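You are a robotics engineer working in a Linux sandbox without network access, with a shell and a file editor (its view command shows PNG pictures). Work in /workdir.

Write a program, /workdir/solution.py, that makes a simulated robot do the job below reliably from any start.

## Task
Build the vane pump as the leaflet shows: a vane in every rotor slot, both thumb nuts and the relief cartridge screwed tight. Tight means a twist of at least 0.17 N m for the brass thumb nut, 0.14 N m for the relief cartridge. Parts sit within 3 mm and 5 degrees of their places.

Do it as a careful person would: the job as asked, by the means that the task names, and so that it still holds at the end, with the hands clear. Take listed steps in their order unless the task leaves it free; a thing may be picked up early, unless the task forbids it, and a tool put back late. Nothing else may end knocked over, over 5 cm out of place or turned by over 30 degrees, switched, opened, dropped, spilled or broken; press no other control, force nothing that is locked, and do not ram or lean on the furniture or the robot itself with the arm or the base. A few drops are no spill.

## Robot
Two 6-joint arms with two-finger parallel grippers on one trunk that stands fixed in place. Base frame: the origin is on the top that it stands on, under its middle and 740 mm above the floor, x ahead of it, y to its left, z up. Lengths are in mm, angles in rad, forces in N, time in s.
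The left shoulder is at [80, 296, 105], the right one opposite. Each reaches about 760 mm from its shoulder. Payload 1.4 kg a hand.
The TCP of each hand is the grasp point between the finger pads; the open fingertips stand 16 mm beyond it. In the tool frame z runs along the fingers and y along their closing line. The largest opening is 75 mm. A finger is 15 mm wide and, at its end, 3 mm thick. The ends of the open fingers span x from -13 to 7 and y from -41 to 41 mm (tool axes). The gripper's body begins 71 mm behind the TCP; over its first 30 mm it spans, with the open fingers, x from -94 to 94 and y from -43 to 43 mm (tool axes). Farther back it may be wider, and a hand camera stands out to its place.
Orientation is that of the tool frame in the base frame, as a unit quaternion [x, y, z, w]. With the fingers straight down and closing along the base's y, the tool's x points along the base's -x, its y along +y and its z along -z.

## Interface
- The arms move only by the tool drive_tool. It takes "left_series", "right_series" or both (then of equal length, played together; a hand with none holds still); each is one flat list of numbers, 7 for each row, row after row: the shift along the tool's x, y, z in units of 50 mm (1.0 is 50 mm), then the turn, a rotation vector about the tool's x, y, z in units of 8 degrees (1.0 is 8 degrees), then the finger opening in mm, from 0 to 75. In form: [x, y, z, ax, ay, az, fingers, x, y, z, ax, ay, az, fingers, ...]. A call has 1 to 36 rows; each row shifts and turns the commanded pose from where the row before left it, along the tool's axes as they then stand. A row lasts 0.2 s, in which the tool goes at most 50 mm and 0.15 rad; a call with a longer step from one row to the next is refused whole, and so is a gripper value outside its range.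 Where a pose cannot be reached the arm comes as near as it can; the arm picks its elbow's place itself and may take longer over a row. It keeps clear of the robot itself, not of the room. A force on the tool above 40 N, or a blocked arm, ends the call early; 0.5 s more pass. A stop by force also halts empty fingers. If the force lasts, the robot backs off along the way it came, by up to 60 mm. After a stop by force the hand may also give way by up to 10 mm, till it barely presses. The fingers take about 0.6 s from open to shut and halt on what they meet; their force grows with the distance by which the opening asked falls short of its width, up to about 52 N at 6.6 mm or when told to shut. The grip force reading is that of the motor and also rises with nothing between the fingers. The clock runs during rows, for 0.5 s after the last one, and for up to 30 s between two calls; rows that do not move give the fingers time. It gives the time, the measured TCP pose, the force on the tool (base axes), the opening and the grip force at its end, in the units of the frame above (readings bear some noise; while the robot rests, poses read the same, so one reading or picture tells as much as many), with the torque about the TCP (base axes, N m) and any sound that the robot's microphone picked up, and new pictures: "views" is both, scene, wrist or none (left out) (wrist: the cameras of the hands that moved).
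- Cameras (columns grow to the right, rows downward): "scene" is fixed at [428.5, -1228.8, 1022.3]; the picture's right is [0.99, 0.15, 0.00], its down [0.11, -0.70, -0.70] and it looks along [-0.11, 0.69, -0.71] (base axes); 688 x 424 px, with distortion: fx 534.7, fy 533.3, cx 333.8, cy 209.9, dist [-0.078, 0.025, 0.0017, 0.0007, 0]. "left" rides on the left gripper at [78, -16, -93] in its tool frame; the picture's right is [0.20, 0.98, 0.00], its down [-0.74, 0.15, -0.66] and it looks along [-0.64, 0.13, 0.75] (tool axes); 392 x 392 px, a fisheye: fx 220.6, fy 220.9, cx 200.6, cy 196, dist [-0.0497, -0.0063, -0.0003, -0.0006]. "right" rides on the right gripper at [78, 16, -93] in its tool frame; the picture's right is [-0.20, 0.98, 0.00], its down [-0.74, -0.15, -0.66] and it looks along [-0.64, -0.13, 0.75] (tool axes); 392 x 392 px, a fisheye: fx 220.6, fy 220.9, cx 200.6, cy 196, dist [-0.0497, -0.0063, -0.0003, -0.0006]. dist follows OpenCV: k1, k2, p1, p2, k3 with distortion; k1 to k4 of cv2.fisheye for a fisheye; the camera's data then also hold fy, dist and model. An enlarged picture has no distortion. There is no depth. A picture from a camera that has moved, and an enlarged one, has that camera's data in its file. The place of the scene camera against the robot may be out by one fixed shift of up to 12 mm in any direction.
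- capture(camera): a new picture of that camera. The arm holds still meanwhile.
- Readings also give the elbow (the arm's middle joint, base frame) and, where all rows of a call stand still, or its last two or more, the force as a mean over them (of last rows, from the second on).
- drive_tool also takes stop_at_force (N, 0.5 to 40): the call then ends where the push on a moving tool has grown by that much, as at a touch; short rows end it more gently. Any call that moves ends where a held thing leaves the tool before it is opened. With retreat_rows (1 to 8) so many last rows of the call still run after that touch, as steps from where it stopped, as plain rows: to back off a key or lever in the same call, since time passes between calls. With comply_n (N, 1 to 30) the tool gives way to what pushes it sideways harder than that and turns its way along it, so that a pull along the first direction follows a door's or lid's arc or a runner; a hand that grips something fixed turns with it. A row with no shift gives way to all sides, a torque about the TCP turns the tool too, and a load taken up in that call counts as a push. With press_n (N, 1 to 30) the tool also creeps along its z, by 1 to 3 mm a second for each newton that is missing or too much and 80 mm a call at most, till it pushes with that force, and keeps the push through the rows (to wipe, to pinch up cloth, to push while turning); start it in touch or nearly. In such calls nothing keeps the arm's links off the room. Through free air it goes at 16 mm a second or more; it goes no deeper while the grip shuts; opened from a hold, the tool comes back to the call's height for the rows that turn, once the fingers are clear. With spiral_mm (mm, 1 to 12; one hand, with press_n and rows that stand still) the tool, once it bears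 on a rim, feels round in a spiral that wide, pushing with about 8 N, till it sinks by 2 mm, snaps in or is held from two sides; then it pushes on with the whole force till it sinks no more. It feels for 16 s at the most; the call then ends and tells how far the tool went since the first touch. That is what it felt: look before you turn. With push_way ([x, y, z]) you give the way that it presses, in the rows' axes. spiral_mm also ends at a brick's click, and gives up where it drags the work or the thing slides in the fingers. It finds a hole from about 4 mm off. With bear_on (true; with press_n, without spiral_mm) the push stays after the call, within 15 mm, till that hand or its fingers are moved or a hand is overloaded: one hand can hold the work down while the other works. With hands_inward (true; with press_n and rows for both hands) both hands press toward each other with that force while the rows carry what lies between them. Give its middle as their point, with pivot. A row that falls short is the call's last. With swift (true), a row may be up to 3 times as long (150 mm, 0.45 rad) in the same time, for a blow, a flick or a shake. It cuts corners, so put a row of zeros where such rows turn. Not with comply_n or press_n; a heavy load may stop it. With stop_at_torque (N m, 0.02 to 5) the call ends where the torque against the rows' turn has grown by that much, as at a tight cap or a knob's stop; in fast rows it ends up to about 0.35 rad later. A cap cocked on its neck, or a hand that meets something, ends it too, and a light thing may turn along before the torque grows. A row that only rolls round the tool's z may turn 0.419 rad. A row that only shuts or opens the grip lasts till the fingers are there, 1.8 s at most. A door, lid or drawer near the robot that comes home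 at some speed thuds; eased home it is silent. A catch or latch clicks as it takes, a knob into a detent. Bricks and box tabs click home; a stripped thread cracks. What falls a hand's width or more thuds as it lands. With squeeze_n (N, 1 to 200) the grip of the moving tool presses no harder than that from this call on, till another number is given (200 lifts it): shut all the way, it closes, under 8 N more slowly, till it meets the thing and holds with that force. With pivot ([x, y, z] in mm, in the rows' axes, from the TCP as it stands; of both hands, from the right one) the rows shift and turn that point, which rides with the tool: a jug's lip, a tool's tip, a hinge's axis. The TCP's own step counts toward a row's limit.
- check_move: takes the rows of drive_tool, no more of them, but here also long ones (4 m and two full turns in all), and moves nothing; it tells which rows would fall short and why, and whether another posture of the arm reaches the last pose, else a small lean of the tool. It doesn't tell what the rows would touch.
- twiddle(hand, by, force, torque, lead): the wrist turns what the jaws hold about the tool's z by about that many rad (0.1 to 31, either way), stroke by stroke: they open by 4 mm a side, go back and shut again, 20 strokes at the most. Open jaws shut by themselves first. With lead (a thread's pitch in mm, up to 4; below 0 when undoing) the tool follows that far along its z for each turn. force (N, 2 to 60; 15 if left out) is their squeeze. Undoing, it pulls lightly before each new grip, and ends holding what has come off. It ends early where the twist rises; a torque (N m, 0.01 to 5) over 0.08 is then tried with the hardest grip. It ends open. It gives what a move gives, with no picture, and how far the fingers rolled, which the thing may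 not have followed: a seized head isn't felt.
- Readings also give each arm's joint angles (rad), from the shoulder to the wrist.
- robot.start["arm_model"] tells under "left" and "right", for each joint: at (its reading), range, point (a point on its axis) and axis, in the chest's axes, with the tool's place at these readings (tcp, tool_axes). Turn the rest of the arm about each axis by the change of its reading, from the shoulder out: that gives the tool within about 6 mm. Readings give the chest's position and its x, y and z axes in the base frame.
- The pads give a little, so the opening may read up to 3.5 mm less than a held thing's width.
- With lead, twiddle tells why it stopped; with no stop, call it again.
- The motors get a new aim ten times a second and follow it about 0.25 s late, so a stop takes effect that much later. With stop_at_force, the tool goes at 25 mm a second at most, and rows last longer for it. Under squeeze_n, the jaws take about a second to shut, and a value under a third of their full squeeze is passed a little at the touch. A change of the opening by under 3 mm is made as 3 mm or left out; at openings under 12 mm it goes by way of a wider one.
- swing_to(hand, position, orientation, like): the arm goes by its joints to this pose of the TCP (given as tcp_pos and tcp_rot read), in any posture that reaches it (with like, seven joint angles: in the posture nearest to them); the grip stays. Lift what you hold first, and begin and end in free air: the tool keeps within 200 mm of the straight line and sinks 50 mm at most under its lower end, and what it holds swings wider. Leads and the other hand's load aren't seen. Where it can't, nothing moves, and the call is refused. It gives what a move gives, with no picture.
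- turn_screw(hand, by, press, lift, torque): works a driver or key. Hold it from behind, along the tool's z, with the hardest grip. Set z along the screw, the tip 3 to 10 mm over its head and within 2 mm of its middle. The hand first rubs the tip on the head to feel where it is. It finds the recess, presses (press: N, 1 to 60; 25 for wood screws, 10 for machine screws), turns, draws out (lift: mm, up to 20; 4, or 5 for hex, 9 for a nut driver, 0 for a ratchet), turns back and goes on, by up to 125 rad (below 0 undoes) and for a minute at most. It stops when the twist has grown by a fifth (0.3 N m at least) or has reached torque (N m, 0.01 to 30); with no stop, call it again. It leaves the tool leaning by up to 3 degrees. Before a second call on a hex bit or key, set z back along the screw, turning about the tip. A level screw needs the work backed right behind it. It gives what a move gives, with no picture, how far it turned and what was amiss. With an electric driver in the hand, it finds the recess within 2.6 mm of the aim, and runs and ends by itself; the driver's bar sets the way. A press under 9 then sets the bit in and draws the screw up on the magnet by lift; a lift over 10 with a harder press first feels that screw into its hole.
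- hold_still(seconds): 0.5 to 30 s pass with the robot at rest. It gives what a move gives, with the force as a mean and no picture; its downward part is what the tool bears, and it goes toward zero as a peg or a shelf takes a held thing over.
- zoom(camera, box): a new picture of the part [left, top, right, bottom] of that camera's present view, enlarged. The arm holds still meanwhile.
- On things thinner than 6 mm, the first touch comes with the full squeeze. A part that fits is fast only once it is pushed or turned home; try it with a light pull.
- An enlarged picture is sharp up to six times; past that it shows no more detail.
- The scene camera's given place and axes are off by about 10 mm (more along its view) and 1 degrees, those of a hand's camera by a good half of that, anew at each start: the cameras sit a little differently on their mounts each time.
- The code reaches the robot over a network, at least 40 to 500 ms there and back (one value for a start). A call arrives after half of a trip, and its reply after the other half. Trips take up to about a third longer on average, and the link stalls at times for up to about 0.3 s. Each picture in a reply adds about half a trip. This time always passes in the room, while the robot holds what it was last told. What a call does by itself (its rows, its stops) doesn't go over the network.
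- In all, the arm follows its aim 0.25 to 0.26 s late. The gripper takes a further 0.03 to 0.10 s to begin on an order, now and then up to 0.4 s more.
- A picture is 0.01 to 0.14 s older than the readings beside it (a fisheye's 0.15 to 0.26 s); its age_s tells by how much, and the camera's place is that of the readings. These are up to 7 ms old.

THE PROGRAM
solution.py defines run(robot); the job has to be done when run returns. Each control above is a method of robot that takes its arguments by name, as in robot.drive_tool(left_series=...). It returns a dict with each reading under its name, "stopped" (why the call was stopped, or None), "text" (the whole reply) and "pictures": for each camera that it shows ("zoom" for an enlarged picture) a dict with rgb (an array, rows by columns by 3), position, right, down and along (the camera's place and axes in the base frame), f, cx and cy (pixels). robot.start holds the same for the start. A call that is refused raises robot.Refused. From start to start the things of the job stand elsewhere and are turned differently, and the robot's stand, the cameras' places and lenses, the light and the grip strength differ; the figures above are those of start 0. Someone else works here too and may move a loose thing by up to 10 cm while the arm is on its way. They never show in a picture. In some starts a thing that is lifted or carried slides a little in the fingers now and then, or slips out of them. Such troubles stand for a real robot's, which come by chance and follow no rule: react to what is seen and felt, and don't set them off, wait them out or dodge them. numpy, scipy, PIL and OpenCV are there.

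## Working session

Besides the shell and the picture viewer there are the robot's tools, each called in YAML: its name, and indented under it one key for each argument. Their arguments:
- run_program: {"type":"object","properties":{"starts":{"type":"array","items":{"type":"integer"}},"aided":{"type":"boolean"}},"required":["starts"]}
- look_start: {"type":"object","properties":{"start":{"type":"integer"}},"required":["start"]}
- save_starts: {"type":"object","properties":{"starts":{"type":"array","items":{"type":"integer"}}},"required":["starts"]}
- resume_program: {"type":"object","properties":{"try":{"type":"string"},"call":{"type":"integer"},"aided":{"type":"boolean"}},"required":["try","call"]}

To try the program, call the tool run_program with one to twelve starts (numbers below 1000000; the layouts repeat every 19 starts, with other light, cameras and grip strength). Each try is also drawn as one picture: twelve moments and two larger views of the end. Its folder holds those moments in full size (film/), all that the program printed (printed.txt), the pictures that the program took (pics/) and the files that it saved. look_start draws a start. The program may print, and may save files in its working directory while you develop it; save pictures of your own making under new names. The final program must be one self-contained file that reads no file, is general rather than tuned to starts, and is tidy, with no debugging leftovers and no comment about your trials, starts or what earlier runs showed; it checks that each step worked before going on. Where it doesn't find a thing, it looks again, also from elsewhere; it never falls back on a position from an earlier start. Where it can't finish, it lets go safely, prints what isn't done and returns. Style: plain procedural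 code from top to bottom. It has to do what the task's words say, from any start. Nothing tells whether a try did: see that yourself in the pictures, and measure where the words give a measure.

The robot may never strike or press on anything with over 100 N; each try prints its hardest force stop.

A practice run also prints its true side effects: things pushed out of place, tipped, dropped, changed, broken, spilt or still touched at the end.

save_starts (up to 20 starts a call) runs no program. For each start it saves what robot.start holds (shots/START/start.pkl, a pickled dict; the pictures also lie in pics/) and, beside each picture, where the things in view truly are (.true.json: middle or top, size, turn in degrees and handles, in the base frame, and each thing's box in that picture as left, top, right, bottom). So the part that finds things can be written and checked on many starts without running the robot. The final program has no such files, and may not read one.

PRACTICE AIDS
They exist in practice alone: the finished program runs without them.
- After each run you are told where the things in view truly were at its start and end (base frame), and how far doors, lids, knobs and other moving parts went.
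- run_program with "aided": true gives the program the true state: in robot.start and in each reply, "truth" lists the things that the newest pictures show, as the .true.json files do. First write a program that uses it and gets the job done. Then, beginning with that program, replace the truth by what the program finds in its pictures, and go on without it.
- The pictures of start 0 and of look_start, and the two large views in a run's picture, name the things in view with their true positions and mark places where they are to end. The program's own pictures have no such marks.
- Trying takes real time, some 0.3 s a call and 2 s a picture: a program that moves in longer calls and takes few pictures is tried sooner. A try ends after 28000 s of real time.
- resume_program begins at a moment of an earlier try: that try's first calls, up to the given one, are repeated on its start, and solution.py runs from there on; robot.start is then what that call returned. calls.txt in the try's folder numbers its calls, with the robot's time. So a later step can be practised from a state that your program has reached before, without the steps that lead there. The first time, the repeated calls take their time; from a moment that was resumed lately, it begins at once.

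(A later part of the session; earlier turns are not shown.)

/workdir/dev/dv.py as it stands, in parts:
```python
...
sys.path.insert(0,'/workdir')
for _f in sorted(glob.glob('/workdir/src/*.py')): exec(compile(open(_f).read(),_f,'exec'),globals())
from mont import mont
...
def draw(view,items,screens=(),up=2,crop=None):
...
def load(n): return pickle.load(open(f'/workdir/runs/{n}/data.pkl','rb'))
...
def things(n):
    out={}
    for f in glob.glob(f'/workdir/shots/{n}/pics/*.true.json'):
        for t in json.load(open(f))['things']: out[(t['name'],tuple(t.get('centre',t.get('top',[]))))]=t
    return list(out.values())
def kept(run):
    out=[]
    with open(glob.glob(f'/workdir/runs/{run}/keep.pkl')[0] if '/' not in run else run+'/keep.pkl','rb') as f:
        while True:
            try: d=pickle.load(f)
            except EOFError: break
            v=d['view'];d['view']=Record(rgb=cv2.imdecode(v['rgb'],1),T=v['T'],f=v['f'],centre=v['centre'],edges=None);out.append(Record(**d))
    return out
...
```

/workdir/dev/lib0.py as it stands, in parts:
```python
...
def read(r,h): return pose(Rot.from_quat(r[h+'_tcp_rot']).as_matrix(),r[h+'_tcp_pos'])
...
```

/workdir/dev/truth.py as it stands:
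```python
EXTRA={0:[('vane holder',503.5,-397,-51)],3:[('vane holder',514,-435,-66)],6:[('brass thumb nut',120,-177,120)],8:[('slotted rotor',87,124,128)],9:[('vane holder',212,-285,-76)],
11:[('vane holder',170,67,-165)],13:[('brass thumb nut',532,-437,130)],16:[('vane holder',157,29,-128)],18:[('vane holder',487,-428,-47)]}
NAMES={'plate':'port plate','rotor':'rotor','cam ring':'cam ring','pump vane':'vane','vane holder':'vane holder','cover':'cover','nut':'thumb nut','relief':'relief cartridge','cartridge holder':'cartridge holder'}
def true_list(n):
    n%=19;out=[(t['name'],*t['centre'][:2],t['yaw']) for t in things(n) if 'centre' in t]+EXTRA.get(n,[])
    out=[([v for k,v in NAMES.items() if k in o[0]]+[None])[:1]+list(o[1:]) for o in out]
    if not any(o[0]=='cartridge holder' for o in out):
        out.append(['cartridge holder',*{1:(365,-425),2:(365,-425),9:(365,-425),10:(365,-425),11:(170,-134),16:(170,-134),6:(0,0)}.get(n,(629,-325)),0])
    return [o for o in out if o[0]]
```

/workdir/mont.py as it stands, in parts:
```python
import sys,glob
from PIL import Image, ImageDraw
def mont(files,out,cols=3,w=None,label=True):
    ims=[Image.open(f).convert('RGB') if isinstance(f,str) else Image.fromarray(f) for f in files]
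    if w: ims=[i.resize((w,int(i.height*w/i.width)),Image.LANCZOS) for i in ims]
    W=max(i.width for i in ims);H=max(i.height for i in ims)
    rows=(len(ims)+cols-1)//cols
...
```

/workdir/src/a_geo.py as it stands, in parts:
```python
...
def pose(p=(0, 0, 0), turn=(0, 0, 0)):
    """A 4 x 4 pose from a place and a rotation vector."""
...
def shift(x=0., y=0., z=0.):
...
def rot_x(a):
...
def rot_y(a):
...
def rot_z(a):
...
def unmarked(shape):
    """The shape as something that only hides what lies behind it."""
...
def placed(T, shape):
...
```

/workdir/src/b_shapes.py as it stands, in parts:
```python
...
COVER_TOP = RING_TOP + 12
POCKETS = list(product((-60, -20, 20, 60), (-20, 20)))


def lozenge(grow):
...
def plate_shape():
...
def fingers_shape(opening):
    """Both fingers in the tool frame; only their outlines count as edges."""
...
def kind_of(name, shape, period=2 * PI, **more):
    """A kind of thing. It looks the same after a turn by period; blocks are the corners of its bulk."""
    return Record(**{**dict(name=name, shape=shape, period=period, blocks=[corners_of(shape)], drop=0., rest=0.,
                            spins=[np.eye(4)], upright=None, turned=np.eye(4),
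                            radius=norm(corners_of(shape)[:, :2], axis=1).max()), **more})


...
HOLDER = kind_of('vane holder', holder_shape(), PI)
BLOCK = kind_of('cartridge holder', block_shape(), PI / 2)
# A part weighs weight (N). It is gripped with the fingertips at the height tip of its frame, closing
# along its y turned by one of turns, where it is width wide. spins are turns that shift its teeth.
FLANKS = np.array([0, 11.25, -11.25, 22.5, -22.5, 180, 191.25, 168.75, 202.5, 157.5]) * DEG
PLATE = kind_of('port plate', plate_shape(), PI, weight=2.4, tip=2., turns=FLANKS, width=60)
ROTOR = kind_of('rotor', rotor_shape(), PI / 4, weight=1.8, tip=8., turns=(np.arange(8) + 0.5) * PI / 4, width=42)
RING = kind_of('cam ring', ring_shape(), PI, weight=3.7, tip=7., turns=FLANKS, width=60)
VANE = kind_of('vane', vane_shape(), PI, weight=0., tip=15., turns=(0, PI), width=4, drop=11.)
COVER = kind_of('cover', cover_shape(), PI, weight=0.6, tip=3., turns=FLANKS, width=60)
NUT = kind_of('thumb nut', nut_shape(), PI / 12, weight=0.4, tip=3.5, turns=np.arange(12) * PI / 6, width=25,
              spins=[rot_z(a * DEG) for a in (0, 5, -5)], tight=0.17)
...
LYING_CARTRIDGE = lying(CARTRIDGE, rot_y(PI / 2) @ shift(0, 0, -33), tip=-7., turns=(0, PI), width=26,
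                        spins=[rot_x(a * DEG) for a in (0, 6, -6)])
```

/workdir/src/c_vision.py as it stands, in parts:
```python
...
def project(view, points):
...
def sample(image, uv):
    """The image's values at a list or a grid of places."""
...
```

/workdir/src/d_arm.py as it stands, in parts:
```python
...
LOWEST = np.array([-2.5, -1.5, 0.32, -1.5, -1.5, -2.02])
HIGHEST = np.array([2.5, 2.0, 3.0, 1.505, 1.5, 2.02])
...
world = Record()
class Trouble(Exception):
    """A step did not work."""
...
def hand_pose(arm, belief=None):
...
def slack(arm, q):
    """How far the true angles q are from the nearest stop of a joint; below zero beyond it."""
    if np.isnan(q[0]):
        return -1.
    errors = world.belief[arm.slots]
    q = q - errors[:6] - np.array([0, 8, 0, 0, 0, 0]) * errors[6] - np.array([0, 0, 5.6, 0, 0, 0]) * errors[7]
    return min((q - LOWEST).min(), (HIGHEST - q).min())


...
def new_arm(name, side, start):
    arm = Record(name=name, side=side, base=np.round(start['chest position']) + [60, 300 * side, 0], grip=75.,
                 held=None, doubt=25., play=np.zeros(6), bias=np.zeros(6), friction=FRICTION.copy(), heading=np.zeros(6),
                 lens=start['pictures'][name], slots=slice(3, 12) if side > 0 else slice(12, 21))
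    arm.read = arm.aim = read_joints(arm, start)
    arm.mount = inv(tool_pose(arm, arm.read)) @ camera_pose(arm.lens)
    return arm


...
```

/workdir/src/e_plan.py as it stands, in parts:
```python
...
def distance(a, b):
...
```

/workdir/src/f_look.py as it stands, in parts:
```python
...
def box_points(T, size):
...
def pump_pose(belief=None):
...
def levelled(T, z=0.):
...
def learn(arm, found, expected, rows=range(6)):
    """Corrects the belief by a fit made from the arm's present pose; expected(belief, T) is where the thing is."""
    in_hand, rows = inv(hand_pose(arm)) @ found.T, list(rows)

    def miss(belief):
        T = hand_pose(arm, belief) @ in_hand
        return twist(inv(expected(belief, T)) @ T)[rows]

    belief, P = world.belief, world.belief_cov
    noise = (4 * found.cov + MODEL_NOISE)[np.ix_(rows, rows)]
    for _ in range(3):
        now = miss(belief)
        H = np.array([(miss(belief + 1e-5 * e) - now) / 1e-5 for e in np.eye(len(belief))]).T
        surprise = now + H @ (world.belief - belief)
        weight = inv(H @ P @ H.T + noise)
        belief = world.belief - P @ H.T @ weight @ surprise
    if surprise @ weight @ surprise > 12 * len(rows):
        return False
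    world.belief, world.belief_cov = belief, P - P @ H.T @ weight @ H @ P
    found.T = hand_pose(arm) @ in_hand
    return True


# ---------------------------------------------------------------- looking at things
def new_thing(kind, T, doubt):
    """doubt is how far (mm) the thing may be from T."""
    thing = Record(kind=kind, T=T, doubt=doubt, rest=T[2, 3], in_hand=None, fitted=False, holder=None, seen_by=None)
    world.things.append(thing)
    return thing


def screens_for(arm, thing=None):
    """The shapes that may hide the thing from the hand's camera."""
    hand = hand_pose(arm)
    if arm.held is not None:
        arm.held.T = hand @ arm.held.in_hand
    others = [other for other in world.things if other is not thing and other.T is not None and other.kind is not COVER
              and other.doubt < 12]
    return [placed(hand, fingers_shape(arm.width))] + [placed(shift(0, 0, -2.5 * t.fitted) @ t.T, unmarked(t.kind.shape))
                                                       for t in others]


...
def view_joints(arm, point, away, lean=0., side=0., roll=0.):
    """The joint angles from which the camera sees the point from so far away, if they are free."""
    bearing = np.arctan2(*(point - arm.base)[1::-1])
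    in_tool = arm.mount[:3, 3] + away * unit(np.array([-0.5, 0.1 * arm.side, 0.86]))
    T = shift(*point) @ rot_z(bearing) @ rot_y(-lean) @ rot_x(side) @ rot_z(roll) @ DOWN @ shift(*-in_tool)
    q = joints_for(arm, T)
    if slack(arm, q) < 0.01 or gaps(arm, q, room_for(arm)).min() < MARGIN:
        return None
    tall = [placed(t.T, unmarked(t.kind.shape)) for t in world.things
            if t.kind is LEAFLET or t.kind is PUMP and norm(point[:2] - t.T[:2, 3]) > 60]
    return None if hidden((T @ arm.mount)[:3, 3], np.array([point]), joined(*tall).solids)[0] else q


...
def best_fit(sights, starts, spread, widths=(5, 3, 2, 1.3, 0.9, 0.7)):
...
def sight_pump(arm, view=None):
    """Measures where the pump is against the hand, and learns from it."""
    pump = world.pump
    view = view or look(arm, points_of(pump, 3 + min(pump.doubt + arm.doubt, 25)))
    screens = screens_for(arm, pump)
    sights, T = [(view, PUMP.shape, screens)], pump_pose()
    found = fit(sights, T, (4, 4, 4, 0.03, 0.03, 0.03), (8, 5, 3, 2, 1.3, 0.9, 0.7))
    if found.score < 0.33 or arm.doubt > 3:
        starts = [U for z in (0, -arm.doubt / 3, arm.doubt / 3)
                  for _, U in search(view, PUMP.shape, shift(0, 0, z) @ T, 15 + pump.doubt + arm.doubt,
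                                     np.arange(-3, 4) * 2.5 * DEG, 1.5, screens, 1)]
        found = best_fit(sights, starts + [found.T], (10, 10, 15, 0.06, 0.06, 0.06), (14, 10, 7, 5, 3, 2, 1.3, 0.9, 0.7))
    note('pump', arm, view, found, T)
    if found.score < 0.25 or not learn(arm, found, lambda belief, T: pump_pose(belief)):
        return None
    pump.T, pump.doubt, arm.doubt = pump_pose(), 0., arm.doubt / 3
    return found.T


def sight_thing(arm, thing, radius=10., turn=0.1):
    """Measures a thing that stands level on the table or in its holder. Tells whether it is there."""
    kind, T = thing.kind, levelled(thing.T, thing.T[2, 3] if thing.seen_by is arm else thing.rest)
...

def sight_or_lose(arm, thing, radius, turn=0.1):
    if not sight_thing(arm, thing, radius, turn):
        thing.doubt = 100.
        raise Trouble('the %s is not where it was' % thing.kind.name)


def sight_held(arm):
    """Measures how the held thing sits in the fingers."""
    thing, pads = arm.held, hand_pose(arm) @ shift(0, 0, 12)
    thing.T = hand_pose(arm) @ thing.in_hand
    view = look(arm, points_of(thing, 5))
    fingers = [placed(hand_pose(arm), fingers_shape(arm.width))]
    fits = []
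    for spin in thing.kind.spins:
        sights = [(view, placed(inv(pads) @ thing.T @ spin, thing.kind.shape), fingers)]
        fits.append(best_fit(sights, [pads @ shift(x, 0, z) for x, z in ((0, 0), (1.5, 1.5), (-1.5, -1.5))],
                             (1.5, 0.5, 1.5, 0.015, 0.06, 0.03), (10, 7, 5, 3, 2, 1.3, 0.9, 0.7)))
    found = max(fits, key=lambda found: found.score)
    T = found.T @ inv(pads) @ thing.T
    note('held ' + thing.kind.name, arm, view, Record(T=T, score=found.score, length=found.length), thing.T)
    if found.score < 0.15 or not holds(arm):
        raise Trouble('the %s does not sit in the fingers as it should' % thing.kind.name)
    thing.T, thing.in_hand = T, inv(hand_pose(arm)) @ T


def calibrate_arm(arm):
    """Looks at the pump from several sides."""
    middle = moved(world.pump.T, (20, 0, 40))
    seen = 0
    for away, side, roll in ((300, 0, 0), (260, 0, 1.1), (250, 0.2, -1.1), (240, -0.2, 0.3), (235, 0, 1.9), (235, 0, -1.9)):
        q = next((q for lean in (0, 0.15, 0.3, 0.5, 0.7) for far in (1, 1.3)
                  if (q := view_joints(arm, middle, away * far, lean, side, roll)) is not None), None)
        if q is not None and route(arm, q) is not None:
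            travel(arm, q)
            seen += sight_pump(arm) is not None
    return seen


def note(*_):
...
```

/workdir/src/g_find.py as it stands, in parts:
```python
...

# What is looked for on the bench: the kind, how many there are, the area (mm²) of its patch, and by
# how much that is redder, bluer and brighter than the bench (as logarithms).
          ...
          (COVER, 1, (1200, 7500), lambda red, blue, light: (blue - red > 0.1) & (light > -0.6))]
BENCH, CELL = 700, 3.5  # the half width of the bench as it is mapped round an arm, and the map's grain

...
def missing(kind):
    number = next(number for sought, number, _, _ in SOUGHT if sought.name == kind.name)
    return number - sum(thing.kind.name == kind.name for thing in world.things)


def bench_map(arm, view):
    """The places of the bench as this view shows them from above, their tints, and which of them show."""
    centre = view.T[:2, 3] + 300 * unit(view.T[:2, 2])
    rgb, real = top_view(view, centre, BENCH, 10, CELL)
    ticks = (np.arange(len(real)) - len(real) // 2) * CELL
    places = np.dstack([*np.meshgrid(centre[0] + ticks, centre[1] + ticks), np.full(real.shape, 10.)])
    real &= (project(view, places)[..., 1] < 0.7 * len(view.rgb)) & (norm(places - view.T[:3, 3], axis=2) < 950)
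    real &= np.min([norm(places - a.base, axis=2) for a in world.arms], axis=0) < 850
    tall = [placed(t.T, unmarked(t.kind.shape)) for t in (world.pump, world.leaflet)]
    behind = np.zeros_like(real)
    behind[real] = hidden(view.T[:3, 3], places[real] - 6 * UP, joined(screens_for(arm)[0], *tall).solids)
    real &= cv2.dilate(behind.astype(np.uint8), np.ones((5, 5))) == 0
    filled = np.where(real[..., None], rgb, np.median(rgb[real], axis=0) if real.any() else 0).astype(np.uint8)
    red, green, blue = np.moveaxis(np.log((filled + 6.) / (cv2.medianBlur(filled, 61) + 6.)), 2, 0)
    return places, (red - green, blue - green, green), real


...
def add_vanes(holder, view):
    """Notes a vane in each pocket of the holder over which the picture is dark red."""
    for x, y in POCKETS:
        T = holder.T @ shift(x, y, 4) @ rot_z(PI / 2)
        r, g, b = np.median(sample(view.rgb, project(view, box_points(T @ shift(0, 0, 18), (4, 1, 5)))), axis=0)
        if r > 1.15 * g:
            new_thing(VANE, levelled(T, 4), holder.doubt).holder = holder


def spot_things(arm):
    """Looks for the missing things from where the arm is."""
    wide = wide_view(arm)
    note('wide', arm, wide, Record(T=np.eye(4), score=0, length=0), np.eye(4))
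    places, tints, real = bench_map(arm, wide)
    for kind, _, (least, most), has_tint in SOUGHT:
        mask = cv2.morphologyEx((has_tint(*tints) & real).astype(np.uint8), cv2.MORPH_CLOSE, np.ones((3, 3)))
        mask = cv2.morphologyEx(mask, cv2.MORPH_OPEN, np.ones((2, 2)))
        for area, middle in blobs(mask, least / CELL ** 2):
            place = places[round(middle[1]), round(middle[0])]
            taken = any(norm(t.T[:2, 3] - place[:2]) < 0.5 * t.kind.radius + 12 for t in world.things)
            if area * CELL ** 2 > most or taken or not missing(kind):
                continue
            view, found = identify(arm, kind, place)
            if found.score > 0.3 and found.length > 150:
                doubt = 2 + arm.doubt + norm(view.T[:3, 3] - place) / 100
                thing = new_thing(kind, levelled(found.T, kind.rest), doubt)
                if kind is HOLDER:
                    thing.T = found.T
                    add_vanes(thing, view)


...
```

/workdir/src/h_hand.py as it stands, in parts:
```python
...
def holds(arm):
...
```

View /workdir/v/a.png

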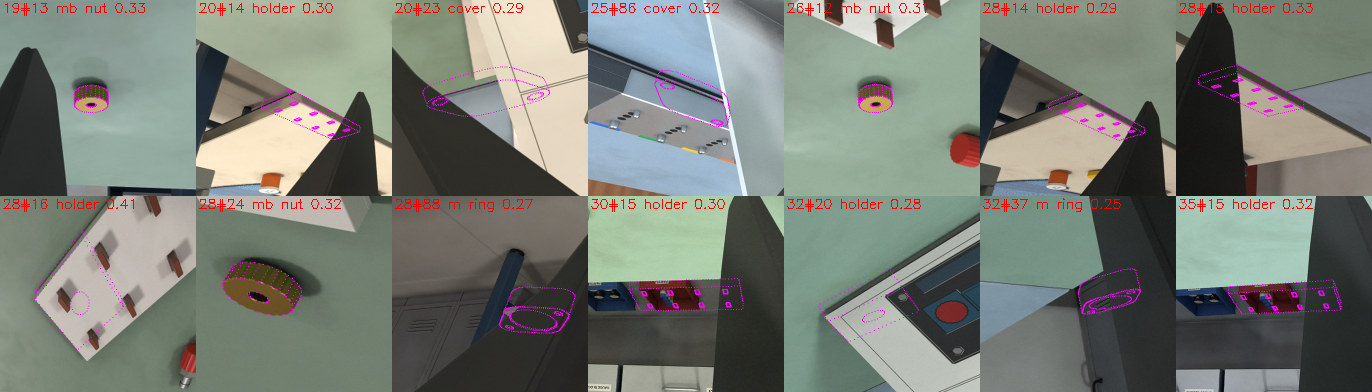

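```bash
cd /workdir; python3 - <<'E'
exec(open('/workdir/dev/dv.py').read())
import os
rows=[]
for d in glob.glob('runs/0[12]*'):
    try: R=pickle.load(open(d+'/data.pkl','rb'))['rec']
    except Exception: continue
    for r in R:
        if 'aims' in r and 'heading' in r and len(r['aims'])>4:
            a=r['aims'][-1];lag=a-r['r1']-r['heading']*FRICTION
            if abs(lag).max()>.022 and '016' not in d and '017' not in d: print(d[5:],r['h'][0],'%.0f'%r['clock'],a,(lag*1000).round(),r['F'],len(r['aims']))
            if a[3]>1.4 and abs(a[4])>.1: rows.append(np.r_[a[3:],lag[3]*1000,r['h']=='left'])
rows=np.array(rows);print(rows[np.argsort(rows[:,1])][:60])
E
grep -B1 -A3 "fell" runs/021_start27/calls.txt; tail -3 runs/021_start27/calls.txt
```

```text
015_start12 l 38 [ 0.51 -0.43  1.81  1.4   0.01  0.01] [  2.   7.   1.   5. -24. -16.] [1.5, -1.8, -2.2] 16
021_start37 r 138 [-1.11 -0.39  1.41  1.38  0.02  0.01] [ -1. -13. -13.   6. -14. -22.] [2.2, 0.0, 1.4] 36
021_start37 l 214 [ 1.14 -0.45  1.81  1.41 -0.02 -0.02] [  2.  18.   5.   7. -24.  -1.] [2.0, -1.5, -0.3] 28
021_start37 l 241 [ 1.14 -0.43  1.41  1.41 -0.05 -0.02] [-26.  12.   7. -14.  22.  20.] [1.0, -1.4, 2.7] 39
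021_start35 l 84 [-0.46 -0.43  1.4   1.5  -0.01  0.05] [-5. 10. -1.  3. 23.  7.] [0.7, 0.9, -1.8] 18
021_start35 l 96 [-0.52 -0.42  1.85  1.51 -0.01  0.02] [ -9.  -6. -12. -11.  16.  28.] [0.9, 2.0, 0.3] 11
021_start35 l 102 [-1.32 -0.45  1.82  1.49  0.01  0.05] [ 3. 23. -3. -3. -2. -6.] [0.3, 1.7, -3.6] 11
021_start35 l 130 [-2.02 -0.4   1.43  1.5  -0.01  0.05] [ 18. -14.  -1.   4.  -6. -27.] [-1.9, 1.2, 2.2] 12
021_start35 l 148 [ 0.48 -0.45  1.85  1.49 -0.01  0.02] [-3.  5.  1.  3. 18. 24.] [1.8, 2.6, 3.6] 10
021_start35 r 182 [ 0.99  0.94  0.37  1.5  -0.    1.85] [-0.  1.  4. 24.  2.  2.] [-3.8, -6.2, -3.7] 17
021_start35 r 246 [ 2.06 -0.43  1.41  1.36 -0.01 -0.09] [ -2.  16. -22.  -1. -12.   2.] [1.5, 1.7, 2.5] 18
013_start10 l 4 [-0.01 -0.44  1.83  1.41  0.01 -0.01] [-0. 10. -2. 23. -1.  0.] [1.4, 0.8, 3.3] 12
013_start10 r 192 [0.7  0.05 1.98 1.08 0.   1.24] [  3. -16.   2. -15. -23.   0.] [0.7, 0.2, 0.7] 9
021_start27 r 26 [ 0.76 -0.4   1.81  1.41  0.01  0.01] [  2. -25.  11.  15.  -3.   2.] [1.8, -0.3, -0.5] 10
021_start27 l 38 [ 0.51 -0.43  1.81  1.41  0.01  0.01] [  2.  12.  -0.  -2. -20. -22.] [0.1, -2.1, -3.6] 16
021_start27 r 48 [ 0.58  0.27  1.29  1.48 -0.03  1.15] [-1. -1.  1. 24.  0.  3.] [-5.6, -2.5, -4.1] 12
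021_start27 r 59 [ 0.5   0.41  1.16  1.5   0.2  -0.97] [-0.  4. -2. 76.  1. -0.] [-4.3, -1.2, -3.1] 20
021_start26 l 150 [-1.12  0.69  0.67  1.49  0.02  0.05] [  5.  15. -35.  21.  -4.  -7.] [-3.1, 8.3, -5.5] 28
021_start26 l 168 [-1.2   0.89  0.46  1.46  0.24 -1.02] [  0.  17. -24.  15.   3.  -4.] [-2.3, 8.6, -3.9] 20
021_start26 l 190 [-1.06  0.9   0.47  1.42  0.01 -1.94] [  1. -10.  24. -15.  -0.   1.] [0.4, -2.3, 2.9] 34
021_start26 l 239 [-1.31 -0.38  1.37  1.39 -0.01 -0.02] [ -1.  -3. -24.   9.   1.   1.] [1.3, 0.1, -0.6] 11
011_start1 r 54 [-0.97  0.24  1.57  1.26 -0.03  0.41] [ -9. -25. -10. -14. -10. -11.] [1.9, -0.7, -2.4] 10
015_start2 l 40 [ 0.51 -0.44  1.81  1.4  -0.01 -0.01] [-4. 11.  2. -0. -1. 25.] [1.7, 0.0, 0.0] 16
021_start32 l 21 [-0.76 -0.4   1.81  1.41  0.01  0.01] [  2.  -9.  -0.   2.  -8. -25.] [-0.5, 2.0, -2.9] 9
021_start32 r 24 [ 0.76 -0.4   1.81  1.41 -0.01 -0.01] [-0. -7.  4.  3.  1. 22.] [0.0, -1.9, -1.0] 10
021_start32 r 89 [-0.31 -0.44  1.82  1.36  0.   -0.01] [  4.  22.  -8.  -3.  -4. -20.] [0.8, 1.7, 2.9] 13
021_start32 r 142 [ 2.01 -0.42  1.4   1.35  0.   -0.01] [-12.  18. -23.   4.   7.   1.] [-0.3, 0.7, 4.1] 15
021_start32 r 158 [-1.11 -0.39  1.37  1.38  0.   -0.01] [  6.  -9.  -6.  -1.  -9. -25.] [2.0, 0.1, -1.8] 36
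021_start32 l 285 [ 1.09 -0.38  1.38  1.34  0.03  0.  ] [ -0. -29.  14.  12.  -0.  -1.] [2.0, -0.3, -2.1] 36
020_start2 r 433 [ 0.5  -0.    1.87  1.24  0.05 -1.97] [ -2.  -1.  -2.   0. -14. -34.] [3.8, 1.6, 1.0] 35
020_start2 r 465 [ 0.5  -0.01  1.87  1.24  0.02 -1.97] [ -2.   1.  -5.   3. -11. -26.] [3.5, 2.2, 0.6] 35
020_start2 r 498 [ 0.51 -0.01  1.88  1.24  0.05 -1.97] [  2.  -2.   2.  -4.  -3. -30.] [3.8, -0.1, 0.3] 35
020_start2 r 528 [ 0.5  -0.01  1.88  1.24  0.02 -1.97] [ -2.  -0.   0.  -6.  -0. -24.] [3.3, 0.6, 1.0] 35
020_start2 r 556 [ 0.51 -0.01  1.89  1.23  0.02 -1.97] [ -3.   1.  -4.   1.   1. -24.] [3.8, 0.5, 1.1] 35
020_start2 r 584 [ 0.5  -0.    1.89  1.23  0.05 -1.97] [  1.   1.  -5.   1. -12. -33.] [3.9, 0.3, 0.7] 35
020_start2 r 641 [ 0.51 -0.01  1.89  1.22  0.05 -1.97] [ -1.   0.  -1.  -1.  -3. -29.] [4.5, 0.6, 1.4] 35
021_start28 r 94 [-0.3  -0.43  1.83  1.4   0.01 -0.02] [-17.  10.  -7.   3.  24.   6.] [2.2, 1.8, 3.8] 11
021_start28 r 117 [ 1.31 -0.43  1.8   1.4   0.04 -0.05] [-10.  18.  11.  -9.  -3.  26.] [1.2, -2.1, -3.2] 11
021_start28 l 214 [-0.9   0.62  0.91  1.46 -0.23  0.18] [ -1.  17. -24.   4.  -3.   3.] [-5.8, 4.9, -3.9] 12
021_start28 l 305 [ 1.1  -0.41  1.39  1.38  0.01 -0.03] [ -3.  15. -13.  -1.  -4.  23.] [1.5, 0.4, 4.3] 40
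018_start12 r 212 [ 0.23  0.24  1.79  1.11  0.   -1.99] [  3.  -0.  -1.  -7.  -1. -30.] [4.8, 0.7, 2.2] 25
018_start12 r 241 [ 0.23  0.24  1.8   1.1   0.   -1.99] [  4.  -7.   4. -10.   3. -36.] [3.2, -1.0, 0.7] 25
018_start12 r 326 [ 0.23  0.24  1.8   1.1   0.   -1.99] [  4. -10.   6. -13.   4. -39.] [1.8, -0.5, 0.7] 25
015_start4 r 174 [ 0.44  0.91  0.73  1.49 -0.02  0.65] [  0. -18.  42. -20.   4.   1.] [-9.2, -5.1, -2.0] 15
015_start4 r 191 [ 0.3   0.14  1.62  1.35  0.02 -0.74] [  1. -24. -17.  27.   6.   2.] [4.8, 2.0, -2.6] 17
021_start30 r 35 [-0.51 -0.44  1.83  1.42  0.01  0.01] [  3.  10.  -5.   6.  -7. -26.] [2.6, -0.2, 3.1] 16
021_start30 l 115 [ 0.3  -0.38  1.38  1.41 -0.02 -0.09] [  0. -23.   9.  -9.   2.   2.] [-0.4, 0.8, -4.0] 12
021_start30 r 173 [ 0.9   0.92  0.43  1.45  0.23 -1.07] [  1.  15. -33.  62.   4.  -7.] [1.7, 2.4, 0.4] 20
010_start1 l 21 [-0.76 -0.4   1.81  1.4   0.01  0.01] [  4. -10.   1.   9. -15. -26.] [0.2, 1.7, -2.0] 12
010_start1 r 27 [ 0.76 -0.4   1.83  1.4   0.01 -0.01] [  6. -17.  -1.   7. -22.  13.] [1.5, -0.5, 1.1] 27
013_start17 l 4 [-0.01 -0.44  1.83  1.41  0.01 -0.01] [ 2. 14. -6. 23. -1.  0.] [1.2, -2.3, 2.6] 12
013_start17 r 149 [ 1.27  0.34  1.76  0.89  0.33 -1.9 ] [ 132.   98.   -8.  -73.   54. -271.] [-2.1, -5.3, -1.1] 27
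013_start17 r 152 [ 1.31  0.37  1.82  0.8   0.34 -1.96] [ 140.  103.  -20.  -69.   58. -266.] [1.3, 0.1, 2.6] 8
013_start17 r 166 [ 1.33  0.37  1.79  0.78  0.37 -1.97] [ 182.  101.  -34.  -69.   52. -347.] [0.8, -0.4, -2.3] 12
013_start17 r 167 [ 1.29  0.31  1.71  0.93  0.38 -1.92] [ 177.   90.  -22.  -72.   44. -342.] [0.3, -2.5, -3.1] 5
013_start17 r 179 [ 1.   -0.2   2.    1.35 -0.39  1.88] [ 370.   90.   61.  242. -113. -168.] [0.6, -1.1, 2.4] 38
013_start17 r 181 [ 1.01 -0.23  2.06  1.3  -0.36  1.84] [ 564.   85.  116.  329. -210. -193.] [-0.5, 1.8, -2.9] 23
013_start17 r 207 [ 1.01 -0.21  2.    1.34 -0.38  1.85] [484. 156.  39. 460. -84. -49.] [-2.0, -3.5, -3.1] 63
013_start17 r 217 [ 1.01 -0.23  2.05  1.3  -0.36  1.85] [479. 134.  27. 461. -98. -27.] [-1.2, -3.3, -3.3] 33
013_start17 r 234 [ 1.01 -0.22  2.05  1.3  -0.36  1.85] [478. 127.  34. 460. -97. -45.] [-2.3, -2.9, -4.1] 34
013_start17 r 260 [ 1.01 -0.21  2.    1.34 -0.39  1.85] [487. 155.  40. 458. -83. -51.] [-1.3, -3.9, -4.4] 63
013_start17 r 270 [ 1.   -0.23  2.05  1.3  -0.36  1.85] [ 484.  135.   31.  464. -103.  -31.] [-0.9, -3.5, -3.0] 33
013_start17 r 288 [ 1.01 -0.22  2.05  1.3  -0.36  1.84] [479. 130.  31. 459. -93. -44.] [-1.9, -3.3, -4.0] 34
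013_start17 r 314 [ 1.01 -0.21  1.99  1.34 -0.36  1.84] [482. 153.  40. 461. -91. -46.] [-0.8, -2.0, -4.3] 63
013_start17 r 324 [ 1.01 -0.22  2.05  1.3  -0.36  1.84] [479. 133.  30. 459. -98. -29.] [-1.6, -2.9, -4.3] 33
013_start17 r 341 [ 1.   -0.22  2.05  1.3  -0.36  1.85] [477. 134.  26. 464. -98. -42.] [-3.0, -3.4, -3.6] 34
013_start17 r 367 [ 1.01 -0.21  2.    1.33 -0.36  1.84] [482. 156.  36. 459. -87. -47.] [-2.0, -3.8, -4.6] 62
[[ 1.49 -0.35 -0.56 -3.5   0.  ]
 [ 1.49 -0.26  0.14  3.86  0.  ]
 [ 1.4  -0.25  0.1   2.01  0.  ]
 [ 1.4  -0.25  0.11  0.43  0.  ]
 [ 1.42 -0.24  0.07 -1.33  0.  ]
 [ 1.43 -0.23  0.15  8.26  1.  ]
 [ 1.43 -0.23  0.14  2.    0.  ]
 [ 1.43 -0.23  0.16  3.62  0.  ]
 [ 1.46 -0.23  0.18  4.3   1.  ]
 [ 1.43 -0.22  0.12  3.71  0.  ]
 [ 1.5  -0.22  0.12  6.72  1.  ]
 [ 1.43 -0.22  0.1  -3.72  0.  ]
 [ 1.43 -0.21  0.1  -1.96  0.  ]
 [ 1.41 -0.2   0.1   2.35  0.  ]
 [ 1.5  -0.19  0.12 -1.24  0.  ]
 [ 1.49 -0.18  0.06  1.37  0.  ]
 [ 1.43 -0.18  0.04 -6.97  0.  ]
 [ 1.42  0.17 -0.91 -0.75  0.  ]
 [ 1.44  0.17 -0.93  5.2   0.  ]
 [ 1.44  0.17 -0.93  2.75  0.  ]
 [ 1.46  0.18 -0.96  2.04  0.  ]
 [ 1.5   0.19 -0.94 -5.1   0.  ]
 [ 1.48  0.19 -0.95  0.36  0.  ]
 [ 1.48  0.2  -0.96  4.09  0.  ]
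 [ 1.5   0.2  -0.97 75.54  0.  ]
 [ 1.43  0.2  -0.94  5.5   0.  ]
 [ 1.47  0.21 -0.97 -1.29  0.  ]
 [ 1.47  0.21 -0.92 -0.89  0.  ]
 [ 1.45  0.22 -0.95  0.11  0.  ]
 [ 1.47  0.22 -1.02  0.36  1.  ]
 [ 1.45  0.23 -0.98  1.23  1.  ]
 [ 1.45  0.23 -1.07 62.05  0.  ]
 [ 1.41  0.23 -0.91 -4.85  0.  ]
 [ 1.46  0.24 -1.02 14.82  1.  ]
 [ 1.49  0.24 -0.95  2.95  0.  ]
 [ 1.47  0.27  0.56 -4.92  0.  ]
 [ 1.46  0.35 -0.63  7.24  0.  ]
 [ 1.42  0.36 -0.66  1.28  0.  ]]
25 58.6 s drive_tool
26 59.6 s swing_to
27 60.8 s hold_still
```

```bash
cd /workdir; python3 - <<'E'
exec(open('/workdir/dev/dv.py').read())
np.set_printoptions(precision=3)
for n in (27,30,35,26,19,20,22,32,37,28):
    K=kept('021_start%d'%n);k=K[-1];print(n,'L',k.belief[3:12],'R',k.belief[12:21])
st=pickle.load(open('shots/0/start.pkl','rb'));print([ (j['range']) for j in st['arm_model']['right']['joints']] if 'joints' in st['arm_model']['right'] else st['arm_model']['right'])
E
```

```text
27 L [0.   0.   0.   0.   0.   0.   0.   0.   0.01] R [-0.     0.011  0.006  0.091  0.014 -0.001  0.     0.     0.011]
30 L [-0.027 -0.004  0.008 -0.007  0.007  0.065 -0.001  0.001  0.004] R [-0.026 -0.01   0.029  0.05   0.005  0.056 -0.     0.002  0.011]
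35 L [-0.05   0.013 -0.008 -0.08  -0.    -0.065 -0.001 -0.001  0.006] R [-0.057  0.013  0.023  0.045  0.019  0.072 -0.    -0.005  0.001]
26 L [ 0.007  0.003  0.037  0.041 -0.001  0.011 -0.    -0.001 -0.001] R [-0.015 -0.013  0.019  0.029  0.043  0.012 -0.    -0.001  0.002]
19 L [0.   0.   0.   0.   0.   0.   0.   0.   0.01] R [ 0.012 -0.     0.016  0.016 -0.001 -0.037 -0.001 -0.002  0.004]
20 L [0.   0.   0.   0.   0.   0.   0.   0.   0.01] R [ 0.003  0.007  0.014  0.015  0.026 -0.054 -0.001 -0.     0.004]
22 L [0.   0.   0.   0.   0.   0.   0.   0.   0.01] R [-0.008 -0.003  0.017  0.005  0.038  0.025 -0.001 -0.001 -0.   ]
32 L [ 0.014  0.004  0.009  0.061 -0.015  0.012  0.    -0.     0.002] R [ 0.001  0.002  0.017  0.053  0.009  0.017 -0.    -0.001  0.001]
37 L [-0.032  0.018  0.009 -0.003  0.033  0.008 -0.001 -0.002 -0.003] R [-0.013  0.002  0.013  0.033 -0.011  0.01  -0.    -0.001 -0.001]
28 L [ 0.006 -0.     0.017  0.033 -0.002  0.014 -0.    -0.    -0.002] R [ 0.028 -0.002  0.017  0.007 -0.024  0.037 -0.    -0.002  0.004]
{'at': [-1.09031, 0.38938, 0.0, 1.38946, 1.3645, 1.5804, -1.07373], 'range': [[-2.58309, 3.01942], [-1.53589, 2.05949], [0.0, 0.0], [0.03491, 3.05433], [-1.53589, 1.53589], [0.03491, 3.10669], [-2.05949, 2.05949]], 'point': [[60.0, -300.0, -40.9], [69.3, -317.7, 0.0], [69.3, -317.7, 0.0], [115.6, -406.6, 244.3], [232.1, -630.2, 252.4], [250.3, -665.1, 178.3], [231.7, -630.2, 143.1]], 'axis': [[0.0, 0.0, 1.0], [0.8868, 0.4622, 0.0], [0.0, 0.0, 0.0], [0.8868, 0.4622, 0.0], [0.8868, 0.4622, 0.0], [-0.4622, 0.8868, 0.0017], [-0.0093, -0.0029, -1.0]], 'slides': [False, False, False, False, False, False, False], 'tcp': [186.5, -629.8, 12.5], 'tool_axes': [[-0.9998, 0.0166, 0.0092], [0.0165, 0.9999, -0.003], [-0.0093, -0.0029, -1.0]]}
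```

```bash
cd /workdir; python3 - <<'E'
def sub(p,a,b,n=1):
    s=open(p).read();assert a in s,(p,a);open(p,'w').write(s.replace(a,b) if n==0 else s.replace(a,b,n))
A='/workdir/src/'
# shapes
sub(A+'b_shapes.py',"spins=[np.eye(4)], upright=None, turned=np.eye(4),","spins=[np.eye(4)], upright=None, turned=np.eye(4), makeshift=(),")
sub(A+'b_shapes.py',"""# along its y turned by one of turns, where it is width wide. spins are turns that shift its teeth.
""","""# along its y turned by one of turns, where it is width wide. spins are turns that shift its teeth.
# makeshift are further grips (place along x, turn, width) that only serve to bring it nearer.
""")
sub(A+'b_shapes.py',"PLATE = kind_of('port plate', plate_shape(), PI, weight=2.4, tip=2., turns=FLANKS, width=60)",
"""OFF_MIDDLE = [(x, turn, 60) for x in (-14, 14) for turn in np.array([0, 28, -28, 180, 208, 152]) * DEG]
LOBES = [(x, turn, 80 - 1.2 * abs(x)) for x in (-40, -28, 28, 40) for turn in FLANKS]
ASKEW = [(0, turn * DEG, 31) for turn in (22, -22, 202, 158)] + [(-12, turn * DEG, 44) for turn in (75, 90, 105, -75, -90, -105)]
PLATE = kind_of('port plate', plate_shape(), PI, weight=2.4, tip=2., turns=FLANKS, width=60, makeshift=OFF_MIDDLE)""")
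sub(A+'b_shapes.py',"weight=3.7, tip=7., turns=FLANKS, width=60)","weight=3.7, tip=7., turns=FLANKS, width=60, makeshift=OFF_MIDDLE)")
sub(A+'b_shapes.py',"weight=0.6, tip=3., turns=FLANKS, width=60)","weight=0.6, tip=3., turns=FLANKS, width=60,\n                makeshift=OFF_MIDDLE + LOBES)")
sub(A+'b_shapes.py',"spins=[rot_x(a * DEG) for a in (0, 6, -6)])","spins=[rot_x(a * DEG) for a in (0, 6, -6)], makeshift=ASKEW)")
sub(A+'b_shapes.py',"width=4, drop=11.)","width=4, drop=13.)")
# arm
sub(A+'d_arm.py','''    q = q - errors[:6] - np.array([0, 8, 0, 0, 0, 0]) * errors[6] - np.array([0, 0, 5.6, 0, 0, 0]) * errors[7]
    return min((q - LOWEST).min(), (HIGHEST - q).min())''','''    read = q - errors[:6] - np.array([0, 8, 0, 0, 0, 0]) * errors[6] - np.array([0, 0, 5.6, 0, 0, 0]) * errors[7]
    return min((read - LOWEST).min(), (HIGHEST - read).min(), (q - LOWEST).min() + 0.015, (HIGHEST - q).min() + 0.015)''')
sub(A+'d_arm.py',"held=None, doubt=25.,","held=None, doubt=25., lessons=[],")
# look
sub(A+'f_look.py','''    in_hand, rows = inv(hand_pose(arm)) @ found.T, list(rows)
''','''    in_hand, rows = inv(hand_pose(arm)) @ found.T, list(rows)
    if any(n >= len(rows) and distance(q, arm.read) < 60 for n, q in arm.lessons):
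        return True
''')
sub(A+'f_look.py','''    found.T = hand_pose(arm) @ in_hand
    return True
''','''    found.T = hand_pose(arm) @ in_hand
    arm.lessons.append((len(rows), arm.read))
    return True
''')
sub(A+'f_look.py',"in_hand=None, fitted=False, holder=None, seen_by=None)","in_hand=None, seat=None, holder=None, seen_by=None)")
sub(A+'f_look.py','''    return [placed(hand, fingers_shape(arm.width))] + [placed(shift(0, 0, -2.5 * t.fitted) @ t.T, unmarked(t.kind.shape))
                                                       for t in others]''','''    return [placed(hand, fingers_shape(arm.width))] + [
        placed(t.T if t.seat is None else shift(0, 0, -2.5) @ t.T, unmarked(t.kind.shape)) for t in others]''')
sub(A+'f_look.py',"if slack(arm, q) < 0.01 or gaps","if slack(arm, q) < 0.01 + arm.doubt / 300 or gaps")
sub(A+'f_look.py','''    pump.T, pump.doubt, arm.doubt = pump_pose(), 0., arm.doubt / 3
    return found.T
''','''    pump.T, pump.doubt, arm.doubt = pump_pose(), 0., arm.doubt / 3
    for thing in world.things:
        if thing.seat is not None:
            thing.T = found.T @ thing.seat
    return found.T
''')
sub(A+'f_look.py','''def sight_or_lose(arm, thing, radius, turn=0.1):
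    if not sight_thing(arm, thing, radius, turn):
        thing.doubt = 100.
        raise Trouble('the %s is not where it was' % thing.kind.name)
''','''def lose(thing):
    """Forgets where a loose thing is. With one vane in the holder, the holder and the others go too."""
    holder = thing if thing.kind is HOLDER else thing.holder
    world.things = [t for t in world.things if t is not thing and not (holder and (t is holder or t.holder is holder))]
    world.last_seen = thing.T[:3, 3] * [1, 1, 0]


def sight_or_lose(arm, thing, radius, turn=0.1):
    if not sight_thing(arm, thing, radius, turn):
        if thing.seat is None:
            lose(thing)
        raise Trouble('the %s is not where it was' % thing.kind.name)
''')
sub(A+'f_look.py','''    fits = []
    for spin in thing.kind.spins:
        sights = [(view, placed(inv(pads) @ thing.T @ spin, thing.kind.shape), fingers)]
        fits.append(best_fit(sights, [pads @ shift(x, 0, z) for x, z in ((0, 0), (1.5, 1.5), (-1.5, -1.5))],
                             (1.5, 0.5, 1.5, 0.015, 0.06, 0.03), (10, 7, 5, 3, 2, 1.3, 0.9, 0.7)))
    found = max(fits, key=lambda found: found.score)
''','''    near = [pads @ shift(x, 0, x) for x in (0, 1.5, -1.5)]
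    far = [pads @ shift(x, 0, z) @ rot_y(a) for x, z, a in product((-4, 0, 4), (0, 4, 8), (-0.2, 0, 0.2))]
    far += [pads @ pose(turn=pads[2, :3] * a) for a in (-0.36, -0.18, 0.18, 0.36)]
    sights = [[(view, placed(inv(pads) @ thing.T @ spin, thing.kind.shape), fingers)] for spin in thing.kind.spins]
    widths = (10, 7, 5, 3, 2, 1.3, 0.9, 0.7)
    fits = [best_fit(sight, near, (1.5, 0.5, 1.5, 0.015, 0.06, 0.03), widths) for sight in sights]
    if max(found.score for found in fits) < 0.3:
        rough = best_fit(sights[0], far, (3, 0.5, 3, 0.06, 0.15, 0.1), (20, 14) + widths)
        fits += [fit(sight, rough.T, (1.5, 0.5, 1.5, 0.015, 0.06, 0.03), widths) for sight in sights]
    found = max(fits, key=lambda found: found.score)
''')
sub(A+'f_look.py',"    if found.score < 0.15 or not holds(arm):","    if found.score < 0.2 or not holds(arm):")
sub(A+'f_look.py','''    seen = 0
    for away''','''    for away''')
sub(A+'f_look.py','''            seen += sight_pump(arm) is not None
    return seen
''','''            sight_pump(arm)
    if arm.doubt > 10:
        raise Trouble('the %s camera does not see the pump' % arm.name)
''')
# find
s=open(A+'g_find.py').read()
a=s.index('# What is looked for');b=s.index('BENCH, CELL')
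s=s[:a]+'''# What is looked for on the bench: the kind, how many there are, the least score of its fit, the area
# (mm²) of its patch, and by how much that is redder, bluer and brighter than the bench (as logarithms).
SOUGHT = [(PLATE, 1, 0.3, (1200, 7000), lambda red, blue, light: (red > 0.12) & (blue < -0.12)),
          (NUT, 2, 0.23, (130, 1400), lambda red, blue, light: (red > 0.1) & (blue < -0.17)),
          (LYING_CARTRIDGE, 1, 0.28, (130, 2200), lambda red, blue, light: (red > 0.55) & (blue > -0.2)),
          (HOLDER, 1, 0.39, (5000, 17000), lambda red, blue, light: (red > 0.07) & (blue > -0.2)),
          (BLOCK, 1, 0.52, (1200, 5000), lambda red, blue, light: (red > 0.07) & (blue > 0.02) & (light > 0.05)),
          (RING, 1, 0.38, (1800, 11000), lambda red, blue, light: (red < 0.3) & (light < -0.5)),
          (ROTOR, 1, 0.36, (600, 4500), lambda red, blue, light: (red > 0.04) & (red < 0.35) & (blue > 0.02) | (light < -0.45)),
          (COVER, 1, 0.37, (1200, 7500), lambda red, blue, light: (blue - red > 0.1) & (light > -0.6))]
'''+s[b:]
s=s.replace("for sought, number, _, _ in SOUGHT","for sought, number, *_ in SOUGHT")
s=s.replace('''    red, green, blue = np.moveaxis(np.log((filled + 6.) / (cv2.medianBlur(filled, 61) + 6.)), 2, 0)
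    return places, (red - green, blue - green, green), real
''','''    bench = cv2.medianBlur(filled, 61) + 6.
    red, green, blue = np.moveaxis(np.log((filled + 6.) / bench), 2, 0)
    return places, (red - green, blue - green, green), real & (bench[..., 1] > 1.02 * bench[..., ::2].max(2))
''')
s=s.replace("for kind, _, (least, most), has_tint in SOUGHT:","for kind, _, score, (least, most), has_tint in SOUGHT:")
s=s.replace("0.5 * t.kind.radius + 12 for t in world.things)","0.5 * t.kind.radius + 12 for t in world.things[2:])")
s=s.replace("if found.score > 0.3 and found.length > 150:","if found.score > score and found.length > 150:")
s=s.replace("doubt = 2 + arm.doubt + norm(view.T[:3, 3] - place) / 100","doubt = 2 + arm.doubt + norm(view.T[:3, 3] - place) / 50")
s=s.replace('''    for x, y in POCKETS:
        T = holder.T @ shift(x, y, 4) @ rot_z(PI / 2)
        r, g, b = np.median(sample(view.rgb, project(view, box_points(T @ shift(0, 0, 18), (4, 1, 5)))), axis=0)
        if r > 1.15 * g:
            new_thing(VANE, levelled(T, 4), holder.doubt).holder = holder
''','''    for S in IN_POCKET:
        uv = project(view, box_points(holder.T @ S @ shift(0, 0, 18), (4, 1, 5)))
        r, g, _ = np.median(sample(view.rgb, uv), axis=0)
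        if r > 1.15 * g:
            new_thing(VANE, levelled(holder.T @ S, 4), holder.doubt).holder = holder
''')
open(A+'g_find.py','w').write(s)
sub(A+'b_shapes.py',"POCKETS = list(product((-60, -20, 20, 60), (-20, 20)))\n","POCKETS = list(product((-60, -20, 20, 60), (-20, 20)))\nIN_POCKET = [shift(x, y, 4) @ rot_z(PI / 2) for x, y in POCKETS]\n")
E
cat > dev/t26.py <<'E'
exec(open('/workdir/dev/dv.py').read());exec(open('/workdir/dev/truth.py').read())
ims=[]
for n in (19,20,22,25,26,32,37):
    for k in kept('021_start%d'%n):
        if k.tag=='? vane holder' and k.score>.39:
            v=[]
            for S in IN_POCKET:
                uv=project(k.view,box_points(k.T@S@shift(0,0,18),(4,1,5)));r,g,b=np.median(sample(k.view.rgb,uv),axis=0);v.append(r/g)
            print(n,np.array(v));ims.append(draw(k.view,[(HOLDER.shape,k.T)],up=1))
mont(ims,'v/a.png',4,300)
E
python3 dev/t26.py
```

```text
19 [1.56 1.56 1.54 1.51 1.17 1.16 1.05 1.1 ]
20 [1.55 1.58 1.57 1.58 1.62 1.61 1.71 1.69]
22 [1.58 1.55 1.57 1.57 1.56 1.54 1.56 1.55]
25 [1.52 1.47 1.54 1.6  1.43 1.52 1.41 1.38]
26 [1.09 1.14 1.07 1.12 1.04 1.09 0.96 1.04]
32 [1.46 1.45 1.41 1.42 1.42 1.38 1.58 1.51]
37 [1.57 1.6  1.58 1.6  1.5  1.59 1.22 1.23]
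```

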